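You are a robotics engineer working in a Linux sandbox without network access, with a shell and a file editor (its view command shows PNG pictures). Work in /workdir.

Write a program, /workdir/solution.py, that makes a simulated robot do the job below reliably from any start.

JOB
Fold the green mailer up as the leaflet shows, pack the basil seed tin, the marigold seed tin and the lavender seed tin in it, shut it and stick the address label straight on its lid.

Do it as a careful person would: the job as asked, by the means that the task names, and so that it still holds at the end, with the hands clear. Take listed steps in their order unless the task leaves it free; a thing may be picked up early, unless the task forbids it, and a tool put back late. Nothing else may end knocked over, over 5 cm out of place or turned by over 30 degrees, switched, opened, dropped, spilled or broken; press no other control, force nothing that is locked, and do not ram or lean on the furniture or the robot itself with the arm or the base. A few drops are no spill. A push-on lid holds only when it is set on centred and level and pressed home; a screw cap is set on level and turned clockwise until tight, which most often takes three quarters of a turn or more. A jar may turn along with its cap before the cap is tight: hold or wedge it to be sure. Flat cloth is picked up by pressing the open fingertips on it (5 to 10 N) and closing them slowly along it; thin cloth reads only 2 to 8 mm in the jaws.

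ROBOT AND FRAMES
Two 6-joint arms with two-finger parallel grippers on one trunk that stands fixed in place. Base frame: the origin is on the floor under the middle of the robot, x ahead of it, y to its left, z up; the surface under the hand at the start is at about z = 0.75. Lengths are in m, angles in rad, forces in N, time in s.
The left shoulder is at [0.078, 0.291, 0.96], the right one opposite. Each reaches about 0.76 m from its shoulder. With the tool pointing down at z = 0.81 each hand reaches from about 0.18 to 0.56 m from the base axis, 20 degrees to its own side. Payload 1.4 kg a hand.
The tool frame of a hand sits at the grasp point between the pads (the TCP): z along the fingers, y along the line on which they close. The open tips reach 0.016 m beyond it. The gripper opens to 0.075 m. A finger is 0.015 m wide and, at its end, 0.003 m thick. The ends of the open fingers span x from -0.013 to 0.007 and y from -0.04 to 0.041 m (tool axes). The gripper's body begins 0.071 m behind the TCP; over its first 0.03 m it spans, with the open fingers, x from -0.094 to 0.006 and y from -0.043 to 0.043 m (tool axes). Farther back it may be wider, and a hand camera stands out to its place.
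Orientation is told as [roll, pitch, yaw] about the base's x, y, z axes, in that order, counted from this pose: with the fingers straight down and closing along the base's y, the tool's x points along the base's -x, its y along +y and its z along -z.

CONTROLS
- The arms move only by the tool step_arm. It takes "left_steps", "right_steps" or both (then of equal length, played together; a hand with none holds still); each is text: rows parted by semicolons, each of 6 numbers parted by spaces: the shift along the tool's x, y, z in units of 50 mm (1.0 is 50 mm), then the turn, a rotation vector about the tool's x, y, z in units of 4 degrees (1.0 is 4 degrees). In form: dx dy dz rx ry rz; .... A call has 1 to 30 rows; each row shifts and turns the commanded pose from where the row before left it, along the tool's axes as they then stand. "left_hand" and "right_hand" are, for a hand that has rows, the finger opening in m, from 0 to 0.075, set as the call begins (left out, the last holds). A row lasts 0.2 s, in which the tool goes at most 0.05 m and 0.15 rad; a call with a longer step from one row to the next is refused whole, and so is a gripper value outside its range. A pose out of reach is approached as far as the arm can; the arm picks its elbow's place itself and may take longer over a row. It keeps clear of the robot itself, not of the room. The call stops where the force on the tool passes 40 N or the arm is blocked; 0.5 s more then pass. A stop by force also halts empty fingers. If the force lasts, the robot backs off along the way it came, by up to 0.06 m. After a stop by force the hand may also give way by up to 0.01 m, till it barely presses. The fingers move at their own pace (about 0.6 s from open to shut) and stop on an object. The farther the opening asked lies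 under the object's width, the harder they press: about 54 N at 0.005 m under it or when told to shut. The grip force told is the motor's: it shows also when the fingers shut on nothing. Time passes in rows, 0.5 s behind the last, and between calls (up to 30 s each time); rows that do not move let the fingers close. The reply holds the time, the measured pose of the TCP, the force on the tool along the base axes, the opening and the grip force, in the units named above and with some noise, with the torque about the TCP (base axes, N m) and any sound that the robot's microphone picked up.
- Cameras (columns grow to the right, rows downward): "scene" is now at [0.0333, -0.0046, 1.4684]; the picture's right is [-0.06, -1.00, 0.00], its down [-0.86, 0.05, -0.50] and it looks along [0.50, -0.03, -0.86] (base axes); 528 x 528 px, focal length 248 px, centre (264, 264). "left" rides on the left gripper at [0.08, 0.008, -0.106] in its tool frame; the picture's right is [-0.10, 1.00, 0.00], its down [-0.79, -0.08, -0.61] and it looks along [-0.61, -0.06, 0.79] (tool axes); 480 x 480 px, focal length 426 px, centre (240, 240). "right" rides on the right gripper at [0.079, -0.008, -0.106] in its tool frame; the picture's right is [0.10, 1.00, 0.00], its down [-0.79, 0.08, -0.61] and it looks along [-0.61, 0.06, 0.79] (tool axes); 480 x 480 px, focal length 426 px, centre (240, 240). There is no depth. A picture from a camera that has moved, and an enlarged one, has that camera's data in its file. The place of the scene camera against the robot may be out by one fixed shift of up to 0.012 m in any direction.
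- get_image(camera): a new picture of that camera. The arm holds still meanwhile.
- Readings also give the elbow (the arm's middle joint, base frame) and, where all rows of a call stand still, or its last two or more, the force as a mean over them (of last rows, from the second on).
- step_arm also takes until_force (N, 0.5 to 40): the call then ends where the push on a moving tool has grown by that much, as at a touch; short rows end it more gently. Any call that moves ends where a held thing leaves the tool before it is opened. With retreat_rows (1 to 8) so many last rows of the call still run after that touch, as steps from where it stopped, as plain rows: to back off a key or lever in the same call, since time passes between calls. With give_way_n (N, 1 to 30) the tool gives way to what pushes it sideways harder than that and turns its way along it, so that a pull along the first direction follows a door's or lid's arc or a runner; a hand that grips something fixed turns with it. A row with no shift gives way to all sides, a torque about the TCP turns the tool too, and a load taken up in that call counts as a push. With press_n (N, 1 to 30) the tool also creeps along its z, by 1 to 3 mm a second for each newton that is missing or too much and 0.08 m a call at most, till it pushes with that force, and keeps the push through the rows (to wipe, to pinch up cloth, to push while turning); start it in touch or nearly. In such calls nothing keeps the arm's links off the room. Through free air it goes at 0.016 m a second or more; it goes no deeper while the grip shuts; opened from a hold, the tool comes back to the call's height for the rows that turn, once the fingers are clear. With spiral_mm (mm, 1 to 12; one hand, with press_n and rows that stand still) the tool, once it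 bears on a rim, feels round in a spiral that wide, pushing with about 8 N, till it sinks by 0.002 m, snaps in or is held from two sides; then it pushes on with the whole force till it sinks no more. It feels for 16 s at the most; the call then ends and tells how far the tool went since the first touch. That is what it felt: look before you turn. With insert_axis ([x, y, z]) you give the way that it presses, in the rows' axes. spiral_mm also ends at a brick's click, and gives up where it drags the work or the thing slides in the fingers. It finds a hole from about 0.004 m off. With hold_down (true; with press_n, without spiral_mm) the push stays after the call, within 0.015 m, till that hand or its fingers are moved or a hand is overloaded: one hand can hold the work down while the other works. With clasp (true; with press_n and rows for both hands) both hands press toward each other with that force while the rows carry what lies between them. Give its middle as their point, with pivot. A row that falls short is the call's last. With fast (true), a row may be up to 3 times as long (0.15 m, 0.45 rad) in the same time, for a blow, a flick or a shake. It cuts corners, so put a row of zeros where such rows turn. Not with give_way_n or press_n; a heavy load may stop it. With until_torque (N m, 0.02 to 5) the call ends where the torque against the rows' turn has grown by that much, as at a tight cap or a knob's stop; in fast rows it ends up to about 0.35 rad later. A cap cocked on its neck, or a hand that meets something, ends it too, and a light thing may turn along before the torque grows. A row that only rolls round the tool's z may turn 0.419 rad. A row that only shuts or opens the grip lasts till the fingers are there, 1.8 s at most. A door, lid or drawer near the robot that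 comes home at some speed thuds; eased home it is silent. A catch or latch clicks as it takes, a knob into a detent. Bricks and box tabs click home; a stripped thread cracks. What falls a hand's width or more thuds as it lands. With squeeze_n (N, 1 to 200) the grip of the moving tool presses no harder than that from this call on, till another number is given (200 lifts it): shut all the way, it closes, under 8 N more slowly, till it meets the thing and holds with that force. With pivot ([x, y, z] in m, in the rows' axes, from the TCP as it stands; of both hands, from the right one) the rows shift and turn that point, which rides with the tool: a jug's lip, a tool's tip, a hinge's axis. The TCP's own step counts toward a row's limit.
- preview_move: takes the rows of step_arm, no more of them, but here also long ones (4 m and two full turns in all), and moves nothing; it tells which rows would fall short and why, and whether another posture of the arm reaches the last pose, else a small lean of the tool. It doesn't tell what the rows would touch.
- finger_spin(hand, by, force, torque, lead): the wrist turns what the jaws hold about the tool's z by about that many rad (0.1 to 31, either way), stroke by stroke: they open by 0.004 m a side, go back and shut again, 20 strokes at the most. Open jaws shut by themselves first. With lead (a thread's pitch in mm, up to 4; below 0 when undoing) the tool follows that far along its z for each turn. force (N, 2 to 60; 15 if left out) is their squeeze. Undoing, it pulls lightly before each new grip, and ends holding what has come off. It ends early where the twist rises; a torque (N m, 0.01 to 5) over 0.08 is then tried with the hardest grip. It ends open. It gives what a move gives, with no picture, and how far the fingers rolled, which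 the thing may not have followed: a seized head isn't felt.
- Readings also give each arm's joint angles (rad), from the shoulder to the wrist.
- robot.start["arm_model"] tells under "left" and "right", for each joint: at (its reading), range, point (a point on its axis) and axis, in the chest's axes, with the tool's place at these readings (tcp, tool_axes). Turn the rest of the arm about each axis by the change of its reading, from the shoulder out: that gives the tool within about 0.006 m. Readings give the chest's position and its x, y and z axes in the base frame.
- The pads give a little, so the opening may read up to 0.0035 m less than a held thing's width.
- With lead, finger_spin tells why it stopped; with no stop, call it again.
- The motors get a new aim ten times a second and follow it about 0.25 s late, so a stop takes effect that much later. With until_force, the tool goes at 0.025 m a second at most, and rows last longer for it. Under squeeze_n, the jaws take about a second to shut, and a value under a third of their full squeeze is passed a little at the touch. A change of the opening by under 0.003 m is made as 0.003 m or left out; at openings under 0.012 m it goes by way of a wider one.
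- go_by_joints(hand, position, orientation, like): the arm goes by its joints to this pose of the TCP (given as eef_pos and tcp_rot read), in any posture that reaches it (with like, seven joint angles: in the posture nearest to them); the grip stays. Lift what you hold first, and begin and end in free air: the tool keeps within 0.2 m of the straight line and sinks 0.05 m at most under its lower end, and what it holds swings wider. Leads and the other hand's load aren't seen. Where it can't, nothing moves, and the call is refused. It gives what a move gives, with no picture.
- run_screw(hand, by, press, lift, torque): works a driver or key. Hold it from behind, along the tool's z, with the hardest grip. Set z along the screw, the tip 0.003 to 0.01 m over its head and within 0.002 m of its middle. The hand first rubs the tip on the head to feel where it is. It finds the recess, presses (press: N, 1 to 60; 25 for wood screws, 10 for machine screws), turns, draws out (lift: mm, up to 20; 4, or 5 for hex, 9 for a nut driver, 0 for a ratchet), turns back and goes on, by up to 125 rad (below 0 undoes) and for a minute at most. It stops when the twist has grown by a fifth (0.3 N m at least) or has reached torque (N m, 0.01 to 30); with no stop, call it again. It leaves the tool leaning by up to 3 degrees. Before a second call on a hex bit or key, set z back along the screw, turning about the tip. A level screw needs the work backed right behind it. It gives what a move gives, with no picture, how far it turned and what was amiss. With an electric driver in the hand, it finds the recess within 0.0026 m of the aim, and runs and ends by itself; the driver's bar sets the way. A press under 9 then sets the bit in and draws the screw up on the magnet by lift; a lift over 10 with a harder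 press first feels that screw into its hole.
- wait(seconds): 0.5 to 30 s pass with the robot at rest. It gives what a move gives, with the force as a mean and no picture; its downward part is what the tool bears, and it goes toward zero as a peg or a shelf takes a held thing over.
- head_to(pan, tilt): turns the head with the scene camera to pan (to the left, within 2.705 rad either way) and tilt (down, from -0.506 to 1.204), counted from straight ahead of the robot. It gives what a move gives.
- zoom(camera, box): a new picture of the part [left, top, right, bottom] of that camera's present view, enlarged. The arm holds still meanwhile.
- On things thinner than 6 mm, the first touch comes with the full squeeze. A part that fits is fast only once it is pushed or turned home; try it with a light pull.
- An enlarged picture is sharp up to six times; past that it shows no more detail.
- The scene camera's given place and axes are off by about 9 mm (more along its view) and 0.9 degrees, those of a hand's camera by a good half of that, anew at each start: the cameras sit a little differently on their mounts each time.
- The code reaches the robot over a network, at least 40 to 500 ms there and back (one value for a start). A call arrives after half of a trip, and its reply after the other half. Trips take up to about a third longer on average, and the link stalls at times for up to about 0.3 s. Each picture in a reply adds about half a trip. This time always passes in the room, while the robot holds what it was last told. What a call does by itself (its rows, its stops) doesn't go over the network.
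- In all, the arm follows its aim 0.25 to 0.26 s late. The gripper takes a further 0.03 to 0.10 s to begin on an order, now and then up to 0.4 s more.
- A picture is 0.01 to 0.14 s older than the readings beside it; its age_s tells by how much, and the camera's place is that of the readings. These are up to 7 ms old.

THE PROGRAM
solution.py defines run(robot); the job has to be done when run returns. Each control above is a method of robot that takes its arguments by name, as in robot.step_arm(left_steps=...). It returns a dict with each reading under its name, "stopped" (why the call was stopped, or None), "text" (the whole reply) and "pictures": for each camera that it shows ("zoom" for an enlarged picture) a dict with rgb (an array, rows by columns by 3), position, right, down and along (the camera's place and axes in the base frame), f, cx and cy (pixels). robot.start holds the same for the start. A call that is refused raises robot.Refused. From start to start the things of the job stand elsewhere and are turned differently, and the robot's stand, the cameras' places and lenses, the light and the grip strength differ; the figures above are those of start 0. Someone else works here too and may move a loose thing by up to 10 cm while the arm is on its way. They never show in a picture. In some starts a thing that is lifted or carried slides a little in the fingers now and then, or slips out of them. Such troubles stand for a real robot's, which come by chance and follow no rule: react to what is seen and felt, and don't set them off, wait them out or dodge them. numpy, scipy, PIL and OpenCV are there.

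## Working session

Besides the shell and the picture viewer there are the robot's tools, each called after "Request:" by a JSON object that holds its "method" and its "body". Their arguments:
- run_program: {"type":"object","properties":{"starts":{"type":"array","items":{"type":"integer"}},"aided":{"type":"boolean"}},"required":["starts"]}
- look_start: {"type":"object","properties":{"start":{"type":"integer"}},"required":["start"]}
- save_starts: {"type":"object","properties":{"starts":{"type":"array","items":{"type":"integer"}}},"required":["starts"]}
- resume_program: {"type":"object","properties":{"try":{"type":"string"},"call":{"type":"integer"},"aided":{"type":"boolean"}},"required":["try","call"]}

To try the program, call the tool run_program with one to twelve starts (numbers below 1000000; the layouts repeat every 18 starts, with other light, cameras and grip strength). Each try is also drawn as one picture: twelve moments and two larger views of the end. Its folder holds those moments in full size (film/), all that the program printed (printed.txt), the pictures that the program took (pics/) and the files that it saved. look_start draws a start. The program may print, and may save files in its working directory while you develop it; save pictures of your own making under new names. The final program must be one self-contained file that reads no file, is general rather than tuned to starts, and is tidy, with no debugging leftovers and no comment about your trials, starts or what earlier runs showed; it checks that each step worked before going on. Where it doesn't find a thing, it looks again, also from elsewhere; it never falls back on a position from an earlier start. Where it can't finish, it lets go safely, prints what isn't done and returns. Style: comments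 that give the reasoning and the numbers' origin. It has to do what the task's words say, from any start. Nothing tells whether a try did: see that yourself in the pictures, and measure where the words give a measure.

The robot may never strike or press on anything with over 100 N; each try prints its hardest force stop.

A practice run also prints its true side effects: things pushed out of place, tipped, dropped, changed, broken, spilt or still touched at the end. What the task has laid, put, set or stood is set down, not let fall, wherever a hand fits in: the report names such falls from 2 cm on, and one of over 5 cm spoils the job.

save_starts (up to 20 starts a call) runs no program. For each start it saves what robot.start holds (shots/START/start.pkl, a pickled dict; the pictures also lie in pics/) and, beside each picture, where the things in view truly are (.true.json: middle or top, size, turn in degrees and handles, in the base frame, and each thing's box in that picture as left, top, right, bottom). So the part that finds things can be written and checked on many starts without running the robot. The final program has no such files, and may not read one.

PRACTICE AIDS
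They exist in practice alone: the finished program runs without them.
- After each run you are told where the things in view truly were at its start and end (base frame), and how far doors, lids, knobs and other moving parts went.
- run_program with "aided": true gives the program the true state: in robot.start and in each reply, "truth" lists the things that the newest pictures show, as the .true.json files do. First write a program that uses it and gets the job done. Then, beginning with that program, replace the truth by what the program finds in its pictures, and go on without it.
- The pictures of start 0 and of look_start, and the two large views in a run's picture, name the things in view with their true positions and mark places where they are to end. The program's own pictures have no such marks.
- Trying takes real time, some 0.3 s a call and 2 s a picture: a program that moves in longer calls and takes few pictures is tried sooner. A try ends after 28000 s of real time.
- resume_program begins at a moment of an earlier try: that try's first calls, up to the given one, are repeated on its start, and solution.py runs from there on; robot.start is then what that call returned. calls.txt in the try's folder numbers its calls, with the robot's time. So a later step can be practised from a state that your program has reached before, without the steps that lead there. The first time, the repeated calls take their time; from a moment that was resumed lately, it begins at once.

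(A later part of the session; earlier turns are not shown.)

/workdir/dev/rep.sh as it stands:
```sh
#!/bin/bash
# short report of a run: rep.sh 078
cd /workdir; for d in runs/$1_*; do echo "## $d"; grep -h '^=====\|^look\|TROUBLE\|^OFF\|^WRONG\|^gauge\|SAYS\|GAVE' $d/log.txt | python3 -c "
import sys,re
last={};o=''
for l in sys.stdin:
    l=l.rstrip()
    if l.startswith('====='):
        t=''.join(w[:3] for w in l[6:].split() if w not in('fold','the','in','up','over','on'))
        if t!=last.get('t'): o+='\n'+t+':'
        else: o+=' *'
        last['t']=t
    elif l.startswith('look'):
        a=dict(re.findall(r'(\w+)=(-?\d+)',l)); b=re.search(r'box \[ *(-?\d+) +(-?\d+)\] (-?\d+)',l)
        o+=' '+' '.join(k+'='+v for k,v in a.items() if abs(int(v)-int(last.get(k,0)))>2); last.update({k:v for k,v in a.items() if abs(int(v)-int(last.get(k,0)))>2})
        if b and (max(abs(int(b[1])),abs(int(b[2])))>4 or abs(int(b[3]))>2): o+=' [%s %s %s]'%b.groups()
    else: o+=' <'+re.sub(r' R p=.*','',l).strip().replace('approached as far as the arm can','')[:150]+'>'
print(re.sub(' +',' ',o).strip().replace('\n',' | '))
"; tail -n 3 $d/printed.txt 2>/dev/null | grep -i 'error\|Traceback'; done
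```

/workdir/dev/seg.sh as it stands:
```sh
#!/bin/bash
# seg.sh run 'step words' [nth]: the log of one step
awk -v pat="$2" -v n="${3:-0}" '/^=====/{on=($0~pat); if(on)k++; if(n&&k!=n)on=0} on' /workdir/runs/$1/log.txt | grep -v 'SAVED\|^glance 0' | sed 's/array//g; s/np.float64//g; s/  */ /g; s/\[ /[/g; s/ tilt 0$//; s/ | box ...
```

```bash
cd /workdir && dev/rep.sh 085 | sed 's/<SAYS [0-9]* stopped in row [0-9]* ([a-z]* hand): the held thing left the tool[^>]*>//g; s/<SAYS [0-9]* heard: click, click>//g; s/(the readings are from[^>]*>/>/g; s/; the commanded pose is now[^>]*>/>/g'
```

```text
## runs/085_start130
<gauge [-1.4 3.5 0.1] edge 216.57769568016136 tray [ -4. -3. -15.] label [1. 0. 0.] 251s>  | frowal: <SAYS 137 stopped in row 11 (right hand): the force on the tool passed its limit at 40 N > <TROUBLE a move was stopped: stopped in row 11 (right hand): the force on the tool passed its limit at 40 N > * <SAYS 163 stopped in row 7 (right hand): the force on the tool passed its limit at 40 N > <TROUBLE a move was stopped: stopped in row 7 (right hand): the force on the tool passed its limit at 40 N > * * <SAYS 217 stopped in row 1 (right hand): the force on the tool passed its limit at 40 N > <TROUBLE a move was stopped: stopped in row 1 (right hand): the force on the tool passed its limit at 40 N > *  front=85 | bacwal: * back=80 lid=-37 tuck=6 | rigfroear: * front=77 Rfe=89 | rigbacear: back=69 Rbe=90 | leffroear: * Lfe=89 | lefbacear: * Lbe=90 | creriginnwal: * Ri=87 | rolrigsidwal:   front=87 back=87 Ro=89 Rt=87 Ri=92 | crelefinnwal: *  Li=87 | rollefsidwal:   Lo=89 Lt=88 Li=92 | lefwin: front=90 * back=91 lid=-12 tuck=3 Lt=95 Li=85 Lw=91 | rigwin: * Rw=87 * Rt=95 Ri=85 Rw=90 | tuc: lid=-34 tuck=72 | pacbastin:  | pacmartin:  | paclavtin:  | shulid: *  lid=53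 tuck=58 * <OFF [ 1. -1. 1.] Rw 89(+3)> * <OFF [ 0. -0. 1.] Rw 89(+4)> * <TROUBLE the mailer can't be moved from where it lies> <OFF [ 0. -0. 1.] Rw 89(+5)> * <TROUBLE the mailer can't be moved from where it lies> <OFF [ 0. -0. 1.] Rw 89(+7)> * <TROUBLE the mailer can't be moved from where it lies> <OFF [ 1. -0. 1.] Rw 89(+8)> <GAVE UP could not shut the lid>
## runs/085_start134
<gauge [ 6.5 -1.4 0.4] edge 376.5067662899497 tray [ -2. -3. -15.] label [-2. 2. 0.] 244s>  | frowal: * front=87 Rfe=-8 Lfe=-8 | bacwal: * back=79 lid=-37 tuck=8 | rigfroear: * front=80 Rfe=90 | rigbacear: * back=71 Rbe=92 | leffroear: * front=77 Lfe=88 | lefbacear: * back=68 Lbe=92 | creriginnwal: <SAYS 537 stopped in row 5 (right hand): the force on the tool passed its limit at 40 N > <TROUBLE a move was stopped: stopped in row 5 (right hand): the force on the tool passed its limit at 40 N > *  front=80 Ri=90 | rolrigsidwal:   front=87 back=87 Rbe=89 Ro=89 Rt=87 | crelefinnwal: * Li=86 | rollefsidwal:   Lo=89 Lt=87 Li=92 | lefwin: front=90 * back=91 lid=-16 Lt=95 Li=85 Lw=85 * * Lw=97 | rigwin: * Rt=95 Ri=85 Rw=89 * Rw=97 | tuc: * lid=-38 tuck=72 | pacbastin:  | pacmartin:  | paclavtin:  | shulid: * lid=91 tuck=89 | stilab:  | prelabflalid:
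## runs/085_start140
<gauge [-0.8 2.4 0.5] edge 216.17398859547575 tray [ 1. -3. -15.] label [-2. 2. 0.] 256s>  | frowal: *  front=89 Rfe=-13 Lfe=-13 | bacwal: * back=81 lid=-38 tuck=4 Rbe=-9 Lbe=-9 | rigfroear: * <SAYS 360 right hand out of reach, : row 1 (row 1: the arm would meet the other arm; short by 0.007 m and 0.035 rad)> front=84 Rfe=72 * back=78 * Rfe=91 | rigbacear: back=70 Rbe=92 | leffroear: front=81 * Lfe=90 | lefbacear: * Lbe=92 | creriginnwal: *  Ri=90 | rolrigsidwal:   front=90 back=87 Rbe=89 Ro=89 Rt=87 | crelefinnwal: * Li=88 | rollefsidwal: <SAYS 811 the right forearm leant on something, up to 5 N>   Lo=90 Lt=87 Li=93 | lefwin: * back=91 lid=-17 Lw=91 | rigwin: * lid=-8 Rt=92 Rw=103 | tuc: lid=-28 tuck=68 Lt=94 Li=86 | pacbastin: tuck=63 | pacmartin: <OFF [-0. 1. -0.] Lw 91(+5)> | paclavtin: <OFF [ 0. 1. -0.] Lw 91(+4)> | shulid: * <TROUBLE the lid did not follow> lid=5 tuck=68 Rt=96 Ri=84 * <TROUBLE the lid did not follow> * <TROUBLE the lid did not follow> * <TROUBLE the lid did not follow> * <TROUBLE the lid did not follow> * <TROUBLE the lid did not follow> <GAVE UP could not shut the lid>
## runs/085_start143
<gauge [ 4.4 -4.9 -0.7] edge 375.35914742399444 tray [ -8. -2. -15.] label [3. 2. 0.] 236s>  | frowal: front=88 Rfe=-9 Lfe=-9 | bacwal: <OFF [-1. -0. 0.] Lfe -9(+15)> * front=85 back=78 lid=-34 tuck=7 | rigfroear: * front=79 Rfe=90 | rigbacear: * back=68 Rbe=89 | leffroear: * Lfe=88 | lefbacear: * Lbe=90 | creriginnwal: *  front=83 lid=-37 Rt=3 Ri=89 | rolrigsidwal:     <SAYS 634 stopped in row 5 (right hand): the arm was blocked (hand on something outside)> front=88 back=87 lid=-42 Ro=89 Rt=87 Ri=92 | crelefinnwal: * Li=85 | rollefsidwal:  <SAYS 756 right hand out of reach, : row 4 (row 4: the arm would meet the other arm; short by 0.023 m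 and 0.07 rad)> <SAYS 786 stopped in row 3 (left hand): the force on the tool passed its limit at 111 N > Lo=52 Lt=24 <OFF [ 1. -1. 1.] Lfe 88(+13) Lbe 89(-89)> | lefbacear: <OFF [0. 0. 0.] Lfe 88(+13) Lbe 89(+21)> | rollefsidwal: <OFF [ 1. -0. 1.] Lfe 88(+16) Lbe 89(+16)> * <SAYS 883 stopped in row 5 (left hand): the arm was blocked (hand on something outside)> Rt=90 Lt=37 Li=80 <OFF [ 1. -1. 1.] Lfe 88(+17) Lbe 88(+17)> * <OFF [ 0. -1. 0.] Lfe 88(+21) Lbe 88(+20)> *  Lo=89 Lt=87 Li=93 | lefwin: * back=91 lid=-13 Lw=79 * * Lw=86 * * lid=5 tuck=-5 Lt=96 Li=84 Lw=102 <OFF [-0. 1. 1.] Lw 102(+4)> | rigwin: <OFF [0. 0. 0.] Lw 102(+3)> * lid=30 Rt=95 Ri=85 Rw=87 * <TROUBLE the mailer can't be moved from where it lies> * <TROUBLE the mailer can't be moved from where it lies>  | tuc: <TROUBLE the mailer can't be moved from where it lies> * <TROUBLE the mailer can't be moved from where it lies> * <TROUBLE the mailer can't be moved from where it lies> * <TROUBLE the mailer can't be moved from where it lies> * <TROUBLE the mailer can't be moved from where it lies> * <TROUBLE the mailer can't be moved from where it lies> <GAVE UP could not fold in the tuck>
```

```bash
cd /workdir && for r in 134 130 143; do echo "## $r"; grep -B4 -A2 'passed its limit' runs/085_start$r/forces.txt | cut -c1-135; done
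```

```text
## 134
533 step r L [427 -48 766] F[ 0  0 21] w0 R [ 404 -261  771] F[0 0 1] w64 
534 step r L [427 -48 766] F[-1  0 22] w0 R [ 406 -263  772] F[1 0 0] w64 
535 step r L [427 -48 766] F[ 0  0 23] w0 R [ 407 -262  774] F[2 0 0] w64 
536 step r L [427 -48 766] F[-1  0 21] w0 R [ 406 -262  768] F[0 0 2] w64 
537 step r L [428 -51 770] F[0 0 4] w0 R [ 405 -262  765] F[0 0 5] w64 stopped in row 5 (right hand): the force on the tool passed its 
538 step r L [428 -51 770] F[-1  0  1] w0 R [ 405 -263  766] F[-1  0  0] w75 
539 step r L [428 -51 770] F[ 0 -1  2] w0 R [ 390 -266  828] F[ 0  0 -1] w75 
## 130
133 step lr L [367 -67 769] F[ 5 -1  8] w0 R [ 314 -349  770] F[-6  1 10] w0 
134 step lr L [346 -69 769] F[5 0 7] w0 R [ 391 -359  778] F[-2  0  0] w0 
135 step lr L [311 -67 770] F[2 0 9] w0 R [ 250 -332  758] F[ 1 -2  8] w0 
136 step lr L [ 307 -124  775] F[-1  1  0] w0 R [ 492 -359  778] F[-5  1  6] w0 
137 step lr L [277 -61 771] F[-1  0  3] w0 R [ 291 -334  761] F[-2  1  4] w0 stopped in row 11 (right hand): the force on the tool pass
138 step r L [279 -65 771] F[-1  0  0] w0 R [ 316 -340  763] F[-3  0  5] w12 
139 step r L [279 -65 771] F[0 0 0] w0 R [ 374 -339  827] F[0 0 0] w12 
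--
159 step l L [ 326 -110  770] F[0 0 2] w0 R [ 261 -334  772] F[ 0 -1 10] w0 
160 step l L [ 326 -109  768] F[-1  1  9] w0 R [ 262 -334  772] F[ 1 -1  9] w0 
161 step lr L [ 323 -109  768] F[ 1  0 14] w0 R [ 282 -337  771] F[-4  0  5] w0 
162 step lr L [ 319 -131  770] F[-1  2  2] w0 R [ 365 -353  781] F[-2  0  0] w0 
163 step lr L [ 320 -113  770] F[-1  0  2] w0 R [ 297 -334  767] F[-1  1  5] w0 stopped in row 7 (right hand): the force on the tool pa
164 step r L [ 321 -114  770] F[0 0 1] w0 R [ 301 -338  768] F[-1  0  7] w12 
165 step r L [ 321 -115  770] F[0 0 0] w0 R [ 321 -338  833] F[ 0  0 -1] w12 
--
213 step r L [ 368 -178  764] F[-1  1 20] w0 R [ 323 -358  794] F[0 0 2] w68 
214 step r L [ 368 -178  764] F[ 0  1 20] w0 R [ 323 -359  776] F[0 0 0] w68 
215 step r L [ 368 -178  764] F[-1  0 21] w0 R [ 325 -360  769] F[0 0 3] w68 
216 step r L [ 368 -178  764] F[ 0  1 20] w0 R [ 320 -361  766] F[ 2  0 19] w68 
217 step r L [ 370 -181  768] F[0 0 5] w0 R [ 324 -360  769] F[0 0 5] w59 stopped in row 1 (right hand): the force on the tool passed i
218 step r L [ 370 -181  770] F[ 0 -1  1] w0 R [ 324 -360  769] F[0 0 1] w71 
219 step r L [ 370 -181  770] F[0 0 1] w0 R [ 317 -354  830] F[ 0  0 -1] w71 
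## 143
782 step l L [421 -65 827] F[-5 -8 14] w57 R [ 395 -211  815] F[ 0  1 13] w0 
783 step l L [417 -64 820] F[-5 -7 24] w57 R [ 395 -211  815] F[ 0  0 13] w0 
784 step l L [415 -63 813] F[-3 -7 31] w56 R [ 395 -211  815] F[ 0  0 14] w0 
785 step l L [414 -64 810] F[-2 -8 35] w56 R [ 395 -211  815] F[ 0  0 13] w0 
786 step l L [408 -49 781] F[ 0 -3  7] w57 R [ 394 -206  818] F[-1 -1  0] w0 stopped in row 3 (left hand): the force on the tool passed
787 step l L [410 -54 785] F[ 0 -2  0] w54 R [ 394 -206  818] F[0 0 0] w0 
788 step l L [411 -55 831] F[ 0 -1 -2] w54 R [ 394 -206  818] F[0 1 0] w0 
```

```bash
cd /workdir && W=200 dev/seg.sh 085_start143 'roll over the left' 1;  grep -h -A7 '^swung' runs/08[45]*/log.txt | grep '^swung\|^f[0-9]' | sed 's/  */ /g; s/\[ /[/g; s/| box.*//' | cut -c1-120
```

```text
===== roll over the left side wall
place [413. -134. -8.] 0.26 [409. -108. -6.] 0.44
pinched L p=[-145 -8 27] lag=[3 2 1] F=[-2 -5 1] w=1.2 | | box [-3 4] -0
lifted L p=[-112 -10 69] lag=[6 4 5] rot=2 F=[-4 -4 -2] w=1.2 | Lo=51 Lt=-0 Li=56 | box [-3 4] -0
let go L p=[-120 -17 85] lag=[4 1 5] F=[0 0 -2] w=30.0 | Lo=22 Li=85 | box [-3 4] -0
upright L p=[-59 -8 61] lag=[2 2 0] F=[-2 -2 0] w=74.6 | Lo=87 | box [-3 4] -0
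 SAYS 752 stopped in row 3 (left hand): the held thing left the tool; the commanded pose is now the measured one
squeezed L p=[-83 -4 27] lag=[0 -2 -1] F=[-3 0 1] w=5.0 R p=[36 -3 -2] lag=[-6 7 6] rot=2 F=[1 -3 24] w=0.0 | Lfe=90 Lo=91 Lt=51 Li=128 | box [-3 4] -0
 SAYS 756 right hand out of reach, approached as far as the arm can: row 4 (row 4: the arm would meet the other arm; short by 0.023 m and 0.07 rad)
far hold R p=[74 -6 51] lag=[0 -3 -1] F=[0 0 13] w=0.0 | | box [-3 4] -0
opened L p=[-95 -12 41] lag=[-15 -1 -6] rot=2 F=[4 2 2] w=57.6 | Lo=77 Lt=28 Li=92 | box [-3 4] -0
 [m1 #9]
swung L p=[-71 11 54] lag=[-7 -3 -6] rot=2 F=[9 -3 10] w=57.2 | Lo=79 Lt=17 Li=104 | box [-4 4] -0
f12 L p=[-71 7 47] lag=[-7 2 -7] F=[8 -5 25] w=56.8 | Lt=11 Li=111 | box [-4 5] -1
f20 L p=[-71 4 40] lag=[-7 4 0] F=[8 -2 31] w=56.2 | Lo=82 Lt=9 Li=115 | box [-4 5] -1
f26 L p=[-71 3 36] lag=[-7 5 3] F=[9 -2 36] w=56.0 | Lo=83 Lt=6 Li=120 | box [-4 5] -1
 SAYS 786 stopped in row 3 (left hand): the force on the tool passed its limit at 111 N
 [m1 #10]
seen [396. -85. -11.] front=88 back=91 lid=-44 tuck=8 Rfe=90 Rbe=90 Ro=90 Rt=90 Ri=90 Rw=-2 Lfe=100 Lo=55 Li=111
look | front=87 back=88 lid=-40 tuck=7 Rfe=89 Rbe=89 Ro=89 Rt=89 Ri=90 Lfe=88 Lbe=89 Lo=52 Lt=24 Li=86
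OFF [1. -1. 1.] Lfe 88(+13) Lbe 89(-89)
swung R p=[81 9 49] lag=[-3 -1 0] rot=1 F=[-6 1 2] w=57.3 | Rt=52 Ri=127 
f12 R p=[83 6 37] lag=[-5 2 3] rot=1 F=[-6 -1 14] w=58.0 | Rt=55 Ri=124 
f20 R p=[84 5 34] lag=[-6 3 5] rot=2 F=[-7 -1 22] w=58.3 | Rt=67 Ri=113 
f26 R p=[86 3 29] lag=[-8 5 11] rot=2 F=[-8 -1 27] w=58.6 | Rt=87 Ri=94 
f32 R p=[87 3 28] lag=[-9 5 12] rot=2 F=[-7 0 30] w=58.6 | 
swung L p=[-84 7 47] lag=[6 1 2] rot=1 F=[7 1 2] w=57.7 | Lo=91 Lt=51 Li=127 
f12 L p=[-83 2 33] lag=[5 6 7] rot=1 F=[6 1 13] w=58.3 | Lt=62 Li=118 
f20 L p=[-83 0 28] lag=[5 8 12] rot=2 F=[7 1 21] w=58.6 | Lt=88 Li=92 
swung R p=[80 10 49] lag=[-2 -1 0] rot=0 F=[-6 -1 0] w=57.8 | Rt=51 Ri=128 
f12 R p=[83 7 36] lag=[-4 1 4] rot=1 F=[-6 -1 14] w=58.1 | Rt=55 Ri=124 
f20 R p=[83 4 32] lag=[-5 4 7] rot=1 F=[-5 -1 19] w=58.2 | Rt=65 Ri=115 
f26 R p=[84 1 28] lag=[-6 7 12] rot=2 F=[-7 1 21] w=58.5 | Rt=81 Ri=99 
f32 R p=[84 1 26] lag=[-6 8 14] rot=2 F=[-8 2 25] w=58.7 | Rt=88 Ri=92 
swung L p=[-80 11 50] lag=[2 -4 -1] rot=1 F=[4 1 2] w=58.4 | Lbe=90 Lt=41 Li=131 
f12 L p=[-80 6 30] lag=[2 2 9] rot=0 F=[6 0 14] w=58.8 | Lt=61 Li=118 
f20 L p=[-80 2 23] lag=[1 6 16] rot=1 F=[6 -1 21] w=59.3 | Lt=89 Li=92 
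swung R p=[80 8 49] lag=[-2 0 0] rot=1 F=[-5 1 0] w=57.8 | Rt=51 
f12 R p=[83 6 38] lag=[-5 2 2] rot=1 F=[-7 -1 13] w=58.1 | Rt=56 Ri=123 
f20 R p=[85 3 34] lag=[-7 5 6] rot=2 F=[-7 -2 20] w=58.3 | Rt=65 Ri=115 
f26 R p=[86 1 30] lag=[-8 7 10] rot=3 F=[-6 0 21] w=58.6 | Rt=84 Ri=97 
swung L p=[-73 11 52] lag=[-5 -3 -3] rot=1 F=[7 0 7] w=57.4 | Lo=86 Lt=19 Li=118 
f12 L p=[-85 6 29] lag=[7 2 10] rot=2 F=[6 -2 17] w=58.1 | Lo=90 Lt=88 Li=92 
swung R p=[81 9 50] lag=[-3 -1 -1] rot=1 F=[-4 1 0] w=58.5 | Rt=47 
f12 R p=[81 4 35] lag=[-2 4 5] rot=1 F=[-5 3 11] w=58.9 | Rt=54 Ri=125 
f20 R p=[80 0 30] lag=[-2 8 9] rot=2 F=[-6 1 18] w=59.3 | Rt=65 Ri=115 
f26 R p=[79 -3 25] lag=[-1 11 15] rot=2 F=[-6 3 19] w=59.7 | Rt=79 Ri=102 Lo=-2 Lt=2 
f32 R p=[79 -4 22] lag=[-1 12 17] rot=3 F=[-7 4 24] w=59.7 | Rt=88 Ri=93 
swung L p=[-80 8 47] lag=[2 0 2] rot=1 F=[5 2 0] w=57.8 | Lo=91 Lt=46 Li=129 
f12 L p=[-82 4 32] lag=[4 4 8] rot=1 F=[5 -3 14] w=58.1 | Lt=86 Li=94 
f20 L p=[-84 1 28] lag=[6 7 12] rot=2 F=[5 -3 23] w=58.1 | Lt=89 Li=91 
swung R p=[81 10 49] lag=[-3 -2 0] rot=1 F=[-5 2 1] w=58.3 | Rt=48 
f12 R p=[82 6 37] lag=[-4 2 3] rot=1 F=[-5 -1 14] w=58.9 | Rt=61 Ri=118 
f20 R p=[84 3 32] lag=[-6 6 8] rot=2 F=[-5 -2 22] w=59.0 | Rt=79 Ri=101 
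f26 R p=[86 1 28] lag=[-8 7 11] rot=2 F=[-5 -2 27] w=59.2 | Rt=88 Ri=92 
swung L p=[-85 5 41] lag=[7 3 7] rot=2 F=[8 2 0] w=57.8 | Lo=91 Lt=53 Li=126 
f12 L p=[-86 1 31] lag=[8 7 9] rot=3 F=[7 -1 14] w=58.0 | Lt=86 Li=95 
f20 L p=[-87 -2 25] lag=[9 10 14] rot=3 F=[7 -1 24] w=58.1 | Lt=89 Li=92 
swung R p=[80 8 47] lag=[-2 0 1] rot=1 F=[-6 1 0] w=57.7 | Rt=51 
f12 R p=[81 6 36] lag=[-3 2 4] rot=1 F=[-6 0 11] w=58.0 | Rt=55 Ri=125 
f20 R p=[82 3 32] lag=[-4 5 8] rot=1 F=[-7 -1 20] w=58.0 | Rfe=90 Rt=65 Ri=115 
f26 R p=[82 0 27] lag=[-4 8 13] rot=2 F=[-8 0 22] w=58.6 | Rt=82 Ri=98 
f32 R p=[82 -1 25] lag=[-4 9 14] rot=2 F=[-7 0 27] w=58.9 | Rt=88 Ri=92 
swung L p=[-86 3 39] lag=[7 5 10] rot=2 F=[8 2 1] w=58.0 | Lo=91 Lt=53 Li=126 
f12 L p=[-85 0 29] lag=[6 8 10] rot=2 F=[8 -2 18] w=58.0 | Lt=88 Li=92 
swung R p=[82 7 48] lag=[-4 1 1] rot=1 F=[-5 0 1] w=57.6 | Rt=48 Ri=128 
f12 R p=[83 5 37] lag=[-5 3 3] rot=1 F=[-4 -3 16] w=58.0 | Rt=60 Ri=120 
f20 R p=[85 1 31] lag=[-7 8 9] rot=2 F=[-6 -3 22] w=58.0 | Rt=69 Ri=111 
swung L p=[-71 11 54] lag=[-7 -3 -6] rot=2 F=[9 -3 10] w=57.2 | Lo=79 Lt=17 Li=104 
f12 L p=[-71 7 47] lag=[-7 2 -7] rot=1 F=[8 -5 25] w=56.8 | Lt=11 Li=111 
f20 L p=[-71 4 40] lag=[-7 4 0] rot=1 F=[8 -2 31] w=56.2 | Lo=82 Lt=9 Li=115 
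f26 L p=[-71 3 36] lag=[-7 5 3] rot=1 F=[9 -2 36] w=56.0 | Lo=83 Lt=6 Li=120 
swung L p=[-76 12 53] lag=[-3 -4 -4] rot=1 F=[7 0 7] w=57.4 | Lo=86 Lt=20 Li=117 
f12 L p=[-85 4 29] lag=[7 4 10] rot=2 F=[6 -2 18] w=58.2 | Lo=90 Lt=74 Li=105 
f20 L p=[-87 1 23] lag=[8 7 17] rot=3 F=[7 -2 24] w=58.4 | 
f26 L p=[-87 0 21] lag=[9 8 18] rot=3 F=[7 -3 30] w=58.6 | 
swung L p=[-81 6 44] lag=[3 2 5] rot=1 F=[6 -1 3] w=58.4 | Lt=57 Li=122 
f12 L p=[-80 3 31] lag=[2 5 9] rot=1 F=[5 -1 14] w=58.8 | Lt=87 Li=94 
f20 L p=[-82 1 27] lag=[4 7 13] rot=2 F=[6 -1 23] w=59.2 | 
```

```bash
cd /workdir && for d in runs/08[45]*; do grep -h '^squeezed [RL]\|^opened\|^swung' $d/log.txt | sed 's/  */ /g; s/\[ /[/g; s/| box.*//; s/rot=[0-9] //g; s/\(w=[0-9.]*\) [RL] p=.*w=[0-9.]*/\1/; s/[RL][fb]e=[0-9]* //g' | cut -c1-80 | paste - - - | sed "s/^/${d: -3} /; s/squeezed//; s/opened . //; s/swung . //"; done
```

```text
109  R p=[83 -5 28] lag=[1 -1 -2] F=[1 -1 3] w=5.0 | Ro=90 Rt=51 Ri=128 	p=[107 -10 35] lag=[2 -2 0] F=[-4 0 -1] w=57.7 | Rt=38 Ri=129 	p=[81 9 49] lag=[-3 -1 0] F=[-6 1 2] w=57.3 | Rt=52 Ri=127 
109  L p=[-83 -5 26] lag=[-1 -1 0] F=[-1 -2 -1] w=5.0 | Lo=91 Lt=51 Li=129 	p=[-99 -10 41] lag=[-10 -3 -5] F=[6 1 2] w=58.3 | Lo=84 Lt=24 Li=106 	p=[-84 7 47] lag=[6 1 2] F=[7 1 2] w=57.7 | Lo=91 Lt=51 Li=127 
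111  R p=[84 -6 27] lag=[-1 0 -1] F=[-1 -3 4] w=5.0 | Ro=91 Rt=50 Ri=129 	p=[109 -13 36] lag=[1 1 -1] F=[-5 2 -2] w=57.9 | Rt=41 Ri=129 	p=[80 10 49] lag=[-2 -1 0] F=[-6 -1 0] w=57.8 | Rt=51 Ri=128 
111  L p=[-82 -5 27] lag=[-1 -1 0] F=[-1 -2 2] w=5.0 | Lo=91 Lt=50 Li=130 	p=[-106 -13 34] lag=[-3 0 2] F=[4 3 0] w=58.6 | Lt=33 Li=126 	p=[-80 11 50] lag=[2 -4 -1] F=[4 1 2] w=58.4 | Lt=41 Li=131 
121  R p=[84 -6 27] lag=[0 0 0] F=[0 -3 1] w=5.0 | Ro=90 Rt=53 Ri=126 	p=[108 -12 36] lag=[2 0 0] F=[-3 2 -1] w=58.0 | Rt=40 Ri=129 	p=[80 8 49] lag=[-2 0 0] F=[-5 1 0] w=57.8 | Rt=51 
121  L p=[-83 -6 27] lag=[-1 0 0] F=[-2 -2 3] w=5.0 | Lo=90 Lt=52 Li=127 	p=[-100 -10 40] lag=[-10 -2 -4] F=[4 0 2] w=57.8 | Lo=83 Lt=27 Li=101 	p=[-73 11 52] lag=[-5 -3 -3] F=[7 0 7] w=57.4 | Lo=86 Lt=19 Li=118 
130  R p=[83 -8 26] lag=[0 2 0] F=[1 -1 1] w=4.9 | Ro=90 Rt=52 Ri=128 	p=[108 -12 36] lag=[1 -1 0] F=[-4 2 -1] w=58.5 | Rt=35 	p=[81 9 50] lag=[-3 -1 -1] F=[-4 1 0] w=58.5 | Rt=47 
130  L p=[-83 -5 26] lag=[0 -1 0] F=[-1 -2 2] w=4.9 | Lo=91 Lt=50 Li=130 	p=[-100 -10 38] lag=[-10 -2 -2] F=[6 1 0] w=58.1 | Lo=85 Lt=26 Li=107 	p=[-80 8 47] lag=[2 0 2] F=[5 2 0] w=57.8 | Lo=91 Lt=46 Li=129 
134  R p=[83 -6 27] lag=[0 0 0] F=[3 -3 3] w=5.0 | Ro=90 Rt=53 Ri=127 	p=[109 -12 36] lag=[1 0 0] F=[-2 2 0] w=58.7 | Rt=35 Ri=129 	p=[81 10 49] lag=[-3 -2 0] F=[-5 2 1] w=58.3 | Rt=48 
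134  L p=[-83 -6 26] lag=[-1 0 0] F=[-2 -3 1] w=5.0 | Lo=91 Lt=50 Li=129 	p=[-98 -9 39] lag=[-12 -4 -3] F=[5 3 2] w=57.8 | Lo=84 Lt=27 Li=104 	p=[-85 5 41] lag=[7 3 7] F=[8 2 0] w=57.8 | Lo=91 Lt=53 Li=126 
140  R p=[83 -6 27] lag=[1 -1 0] F=[0 0 2] w=5.2 | Ro=90 Rt=52 Ri=127 	p=[108 -12 35] lag=[2 0 1] F=[-3 2 -1] w=57.7 | Rt=39 	p=[80 8 47] lag=[-2 0 1] F=[-6 1 0] w=57.7 | Rt=51 
140  L p=[-83 -6 26] lag=[-1 0 0] F=[-2 -4 1] w=5.2 | Lo=90 Lt=52 Li=127 	p=[-99 -10 40] lag=[-11 -2 -4] F=[5 1 2] w=58.3 | Lo=83 Lt=26 Li=104 	p=[-86 3 39] lag=[7 5 10] F=[8 2 1] w=58.0 | Lo=91 Lt=53 Li=126 
143  R p=[85 -6 27] lag=[-1 0 -1] F=[1 -3 3] w=5.0 | back=81 Ro=91 Rt=51 Ri=	p=[108 -11 36] lag=[1 -1 -1] F=[-2 2 -1] w=57.6 | Rt=35 Ri=127 	p=[82 7 48] lag=[-4 1 1] F=[-5 0 1] w=57.6 | Rt=48 Ri=128 
143  L p=[-83 -4 27] lag=[0 -2 -1] F=[-3 0 1] w=5.0 | Lo=91 Lt=51 Li=128 	p=[-95 -12 41] lag=[-15 -1 -6] F=[4 2 2] w=57.6 | Lo=77 Lt=28 Li=92 	p=[-71 11 54] lag=[-7 -3 -6] F=[9 -3 10] w=57.2 | Lo=79 Lt=17 Li=104 
143  L p=[-82 -6 27] lag=[-2 -1 0] F=[-1 0 -1] w=5.0 | Lo=91 Lt=50 Li=129 	p=[-100 -10 40] lag=[-9 -2 -4] F=[6 1 2] w=58.0 | Lo=83 Lt=28 Li=101 	p=[-76 12 53] lag=[-3 -4 -4] F=[7 0 7] w=57.4 | Lo=86 Lt=20 Li=117 
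143  L p=[-82 -8 22] lag=[-1 1 4] F=[-1 -1 0] w=5.2 | Lo=90 Lt=56 Li=123 	p=[-108 -16 30] lag=[-2 3 6] F=[3 2 -1] w=58.6 | Lt=50 Li=120 	p=[-81 6 44] lag=[3 2 5] F=[6 -1 3] w=58.4 | Lt=57 Li=122 
```

View /workdir/runs/085_start143/m1.jpg

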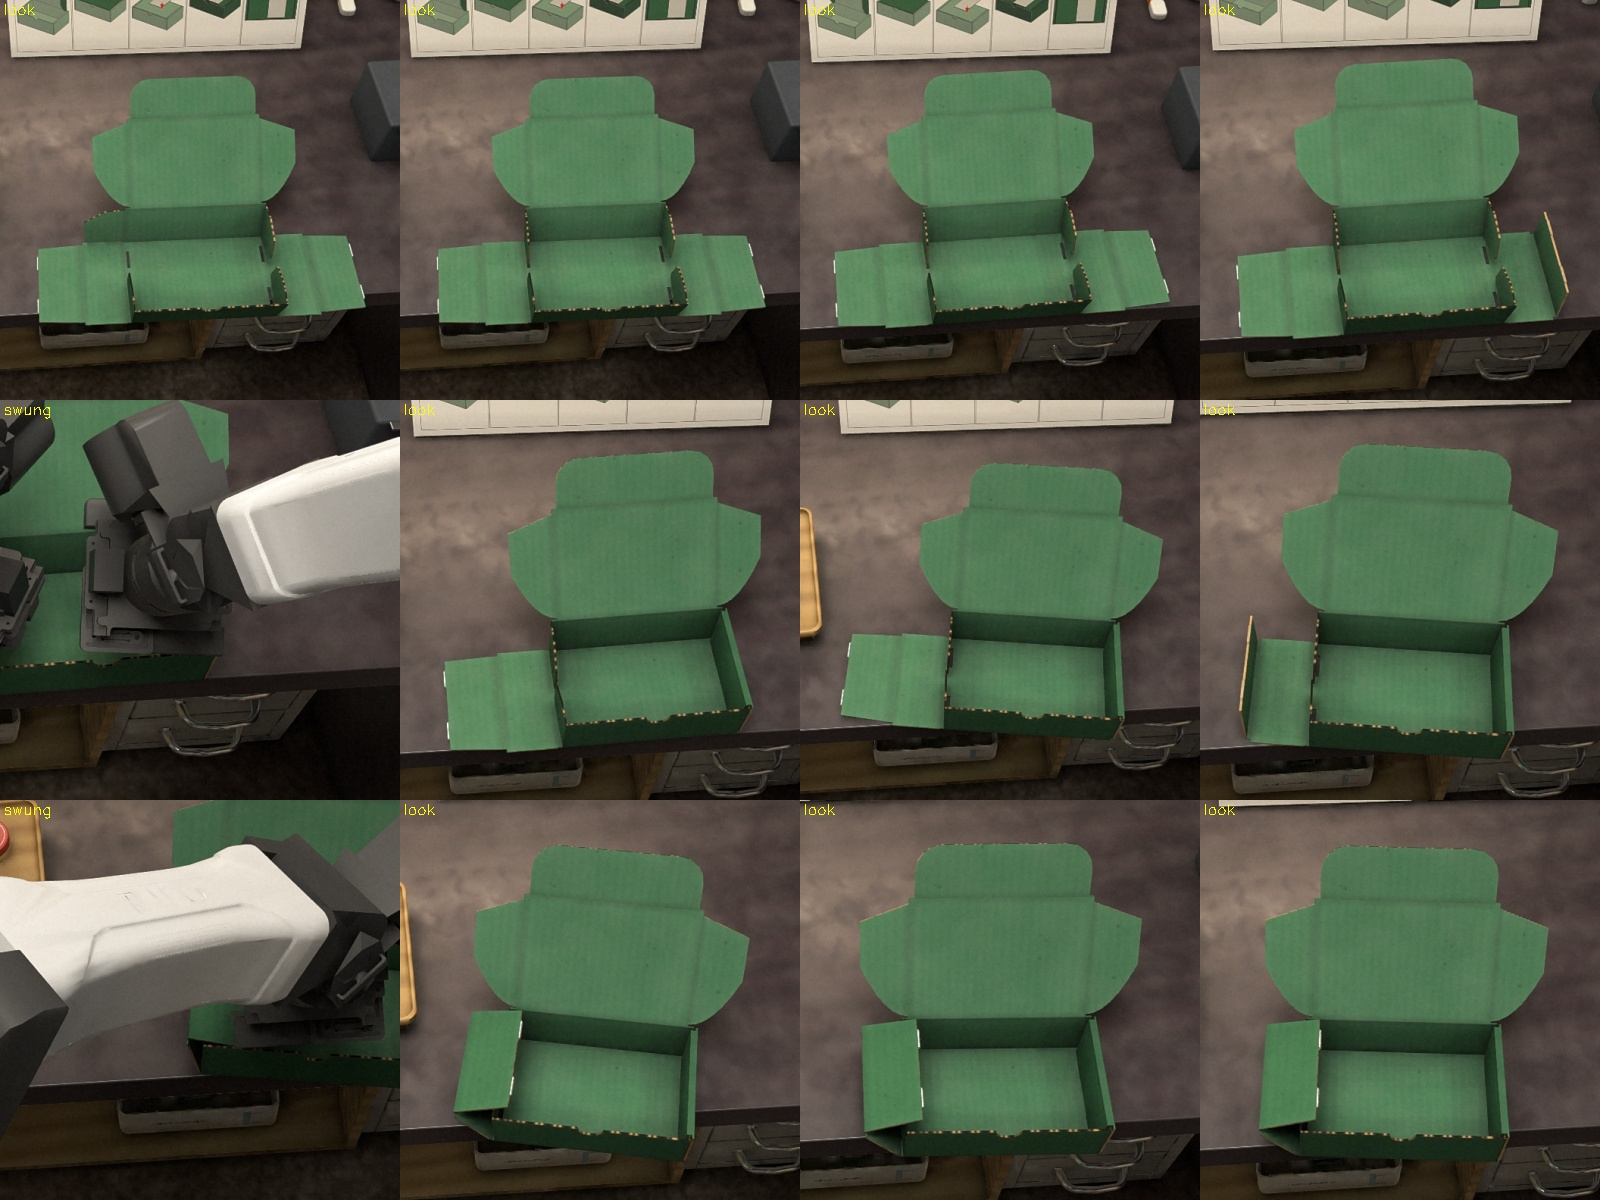

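```bash
cd /workdir && wc -l src/*.py && ls runs | tail -8 && cat dev/mk.sh && cat dev/seg.sh
```

```text
   325 src/a_geo.py
   453 src/b_motion.py
   341 src/c_sight.py
   177 src/c_things.py
   236 src/d_moves.py
   191 src/e_eyes.py
   756 src/e_job.py
  2479 total
084_start109
084_start111
084_start116
084_start121
085_start130
085_start134
085_start140
085_start143
#!/bin/bash
cd /workdir; cat src/a_geo.py src/b_motion.py src/c_sight.py src/c_things.py src/d_moves.py src/e_eyes.py src/e_job.py dev/aid.py "$@" > solution.py; python3 -m py_compile solution.py
#!/bin/bash
# seg.sh run 'step words' [nth]: the log of one step
awk -v pat="$2" -v n="${3:-0}" '/^=====/{on=($0~pat); if(on)k++; if(n&&k!=n)on=0} on' /workdir/runs/$1/log.txt | grep -v 'SAVED\|^glance 0' | sed 's/array//g; s/np.float64//g; s/  */ /g; s/\[ /[/g; s/ tilt 0$//; s/ | box \[-\?[012] -\?[012]\] -\?[01]$//; s/rot=[01] //g; s/ (the readings are.*//' | cut -c1-${W:-170}
```

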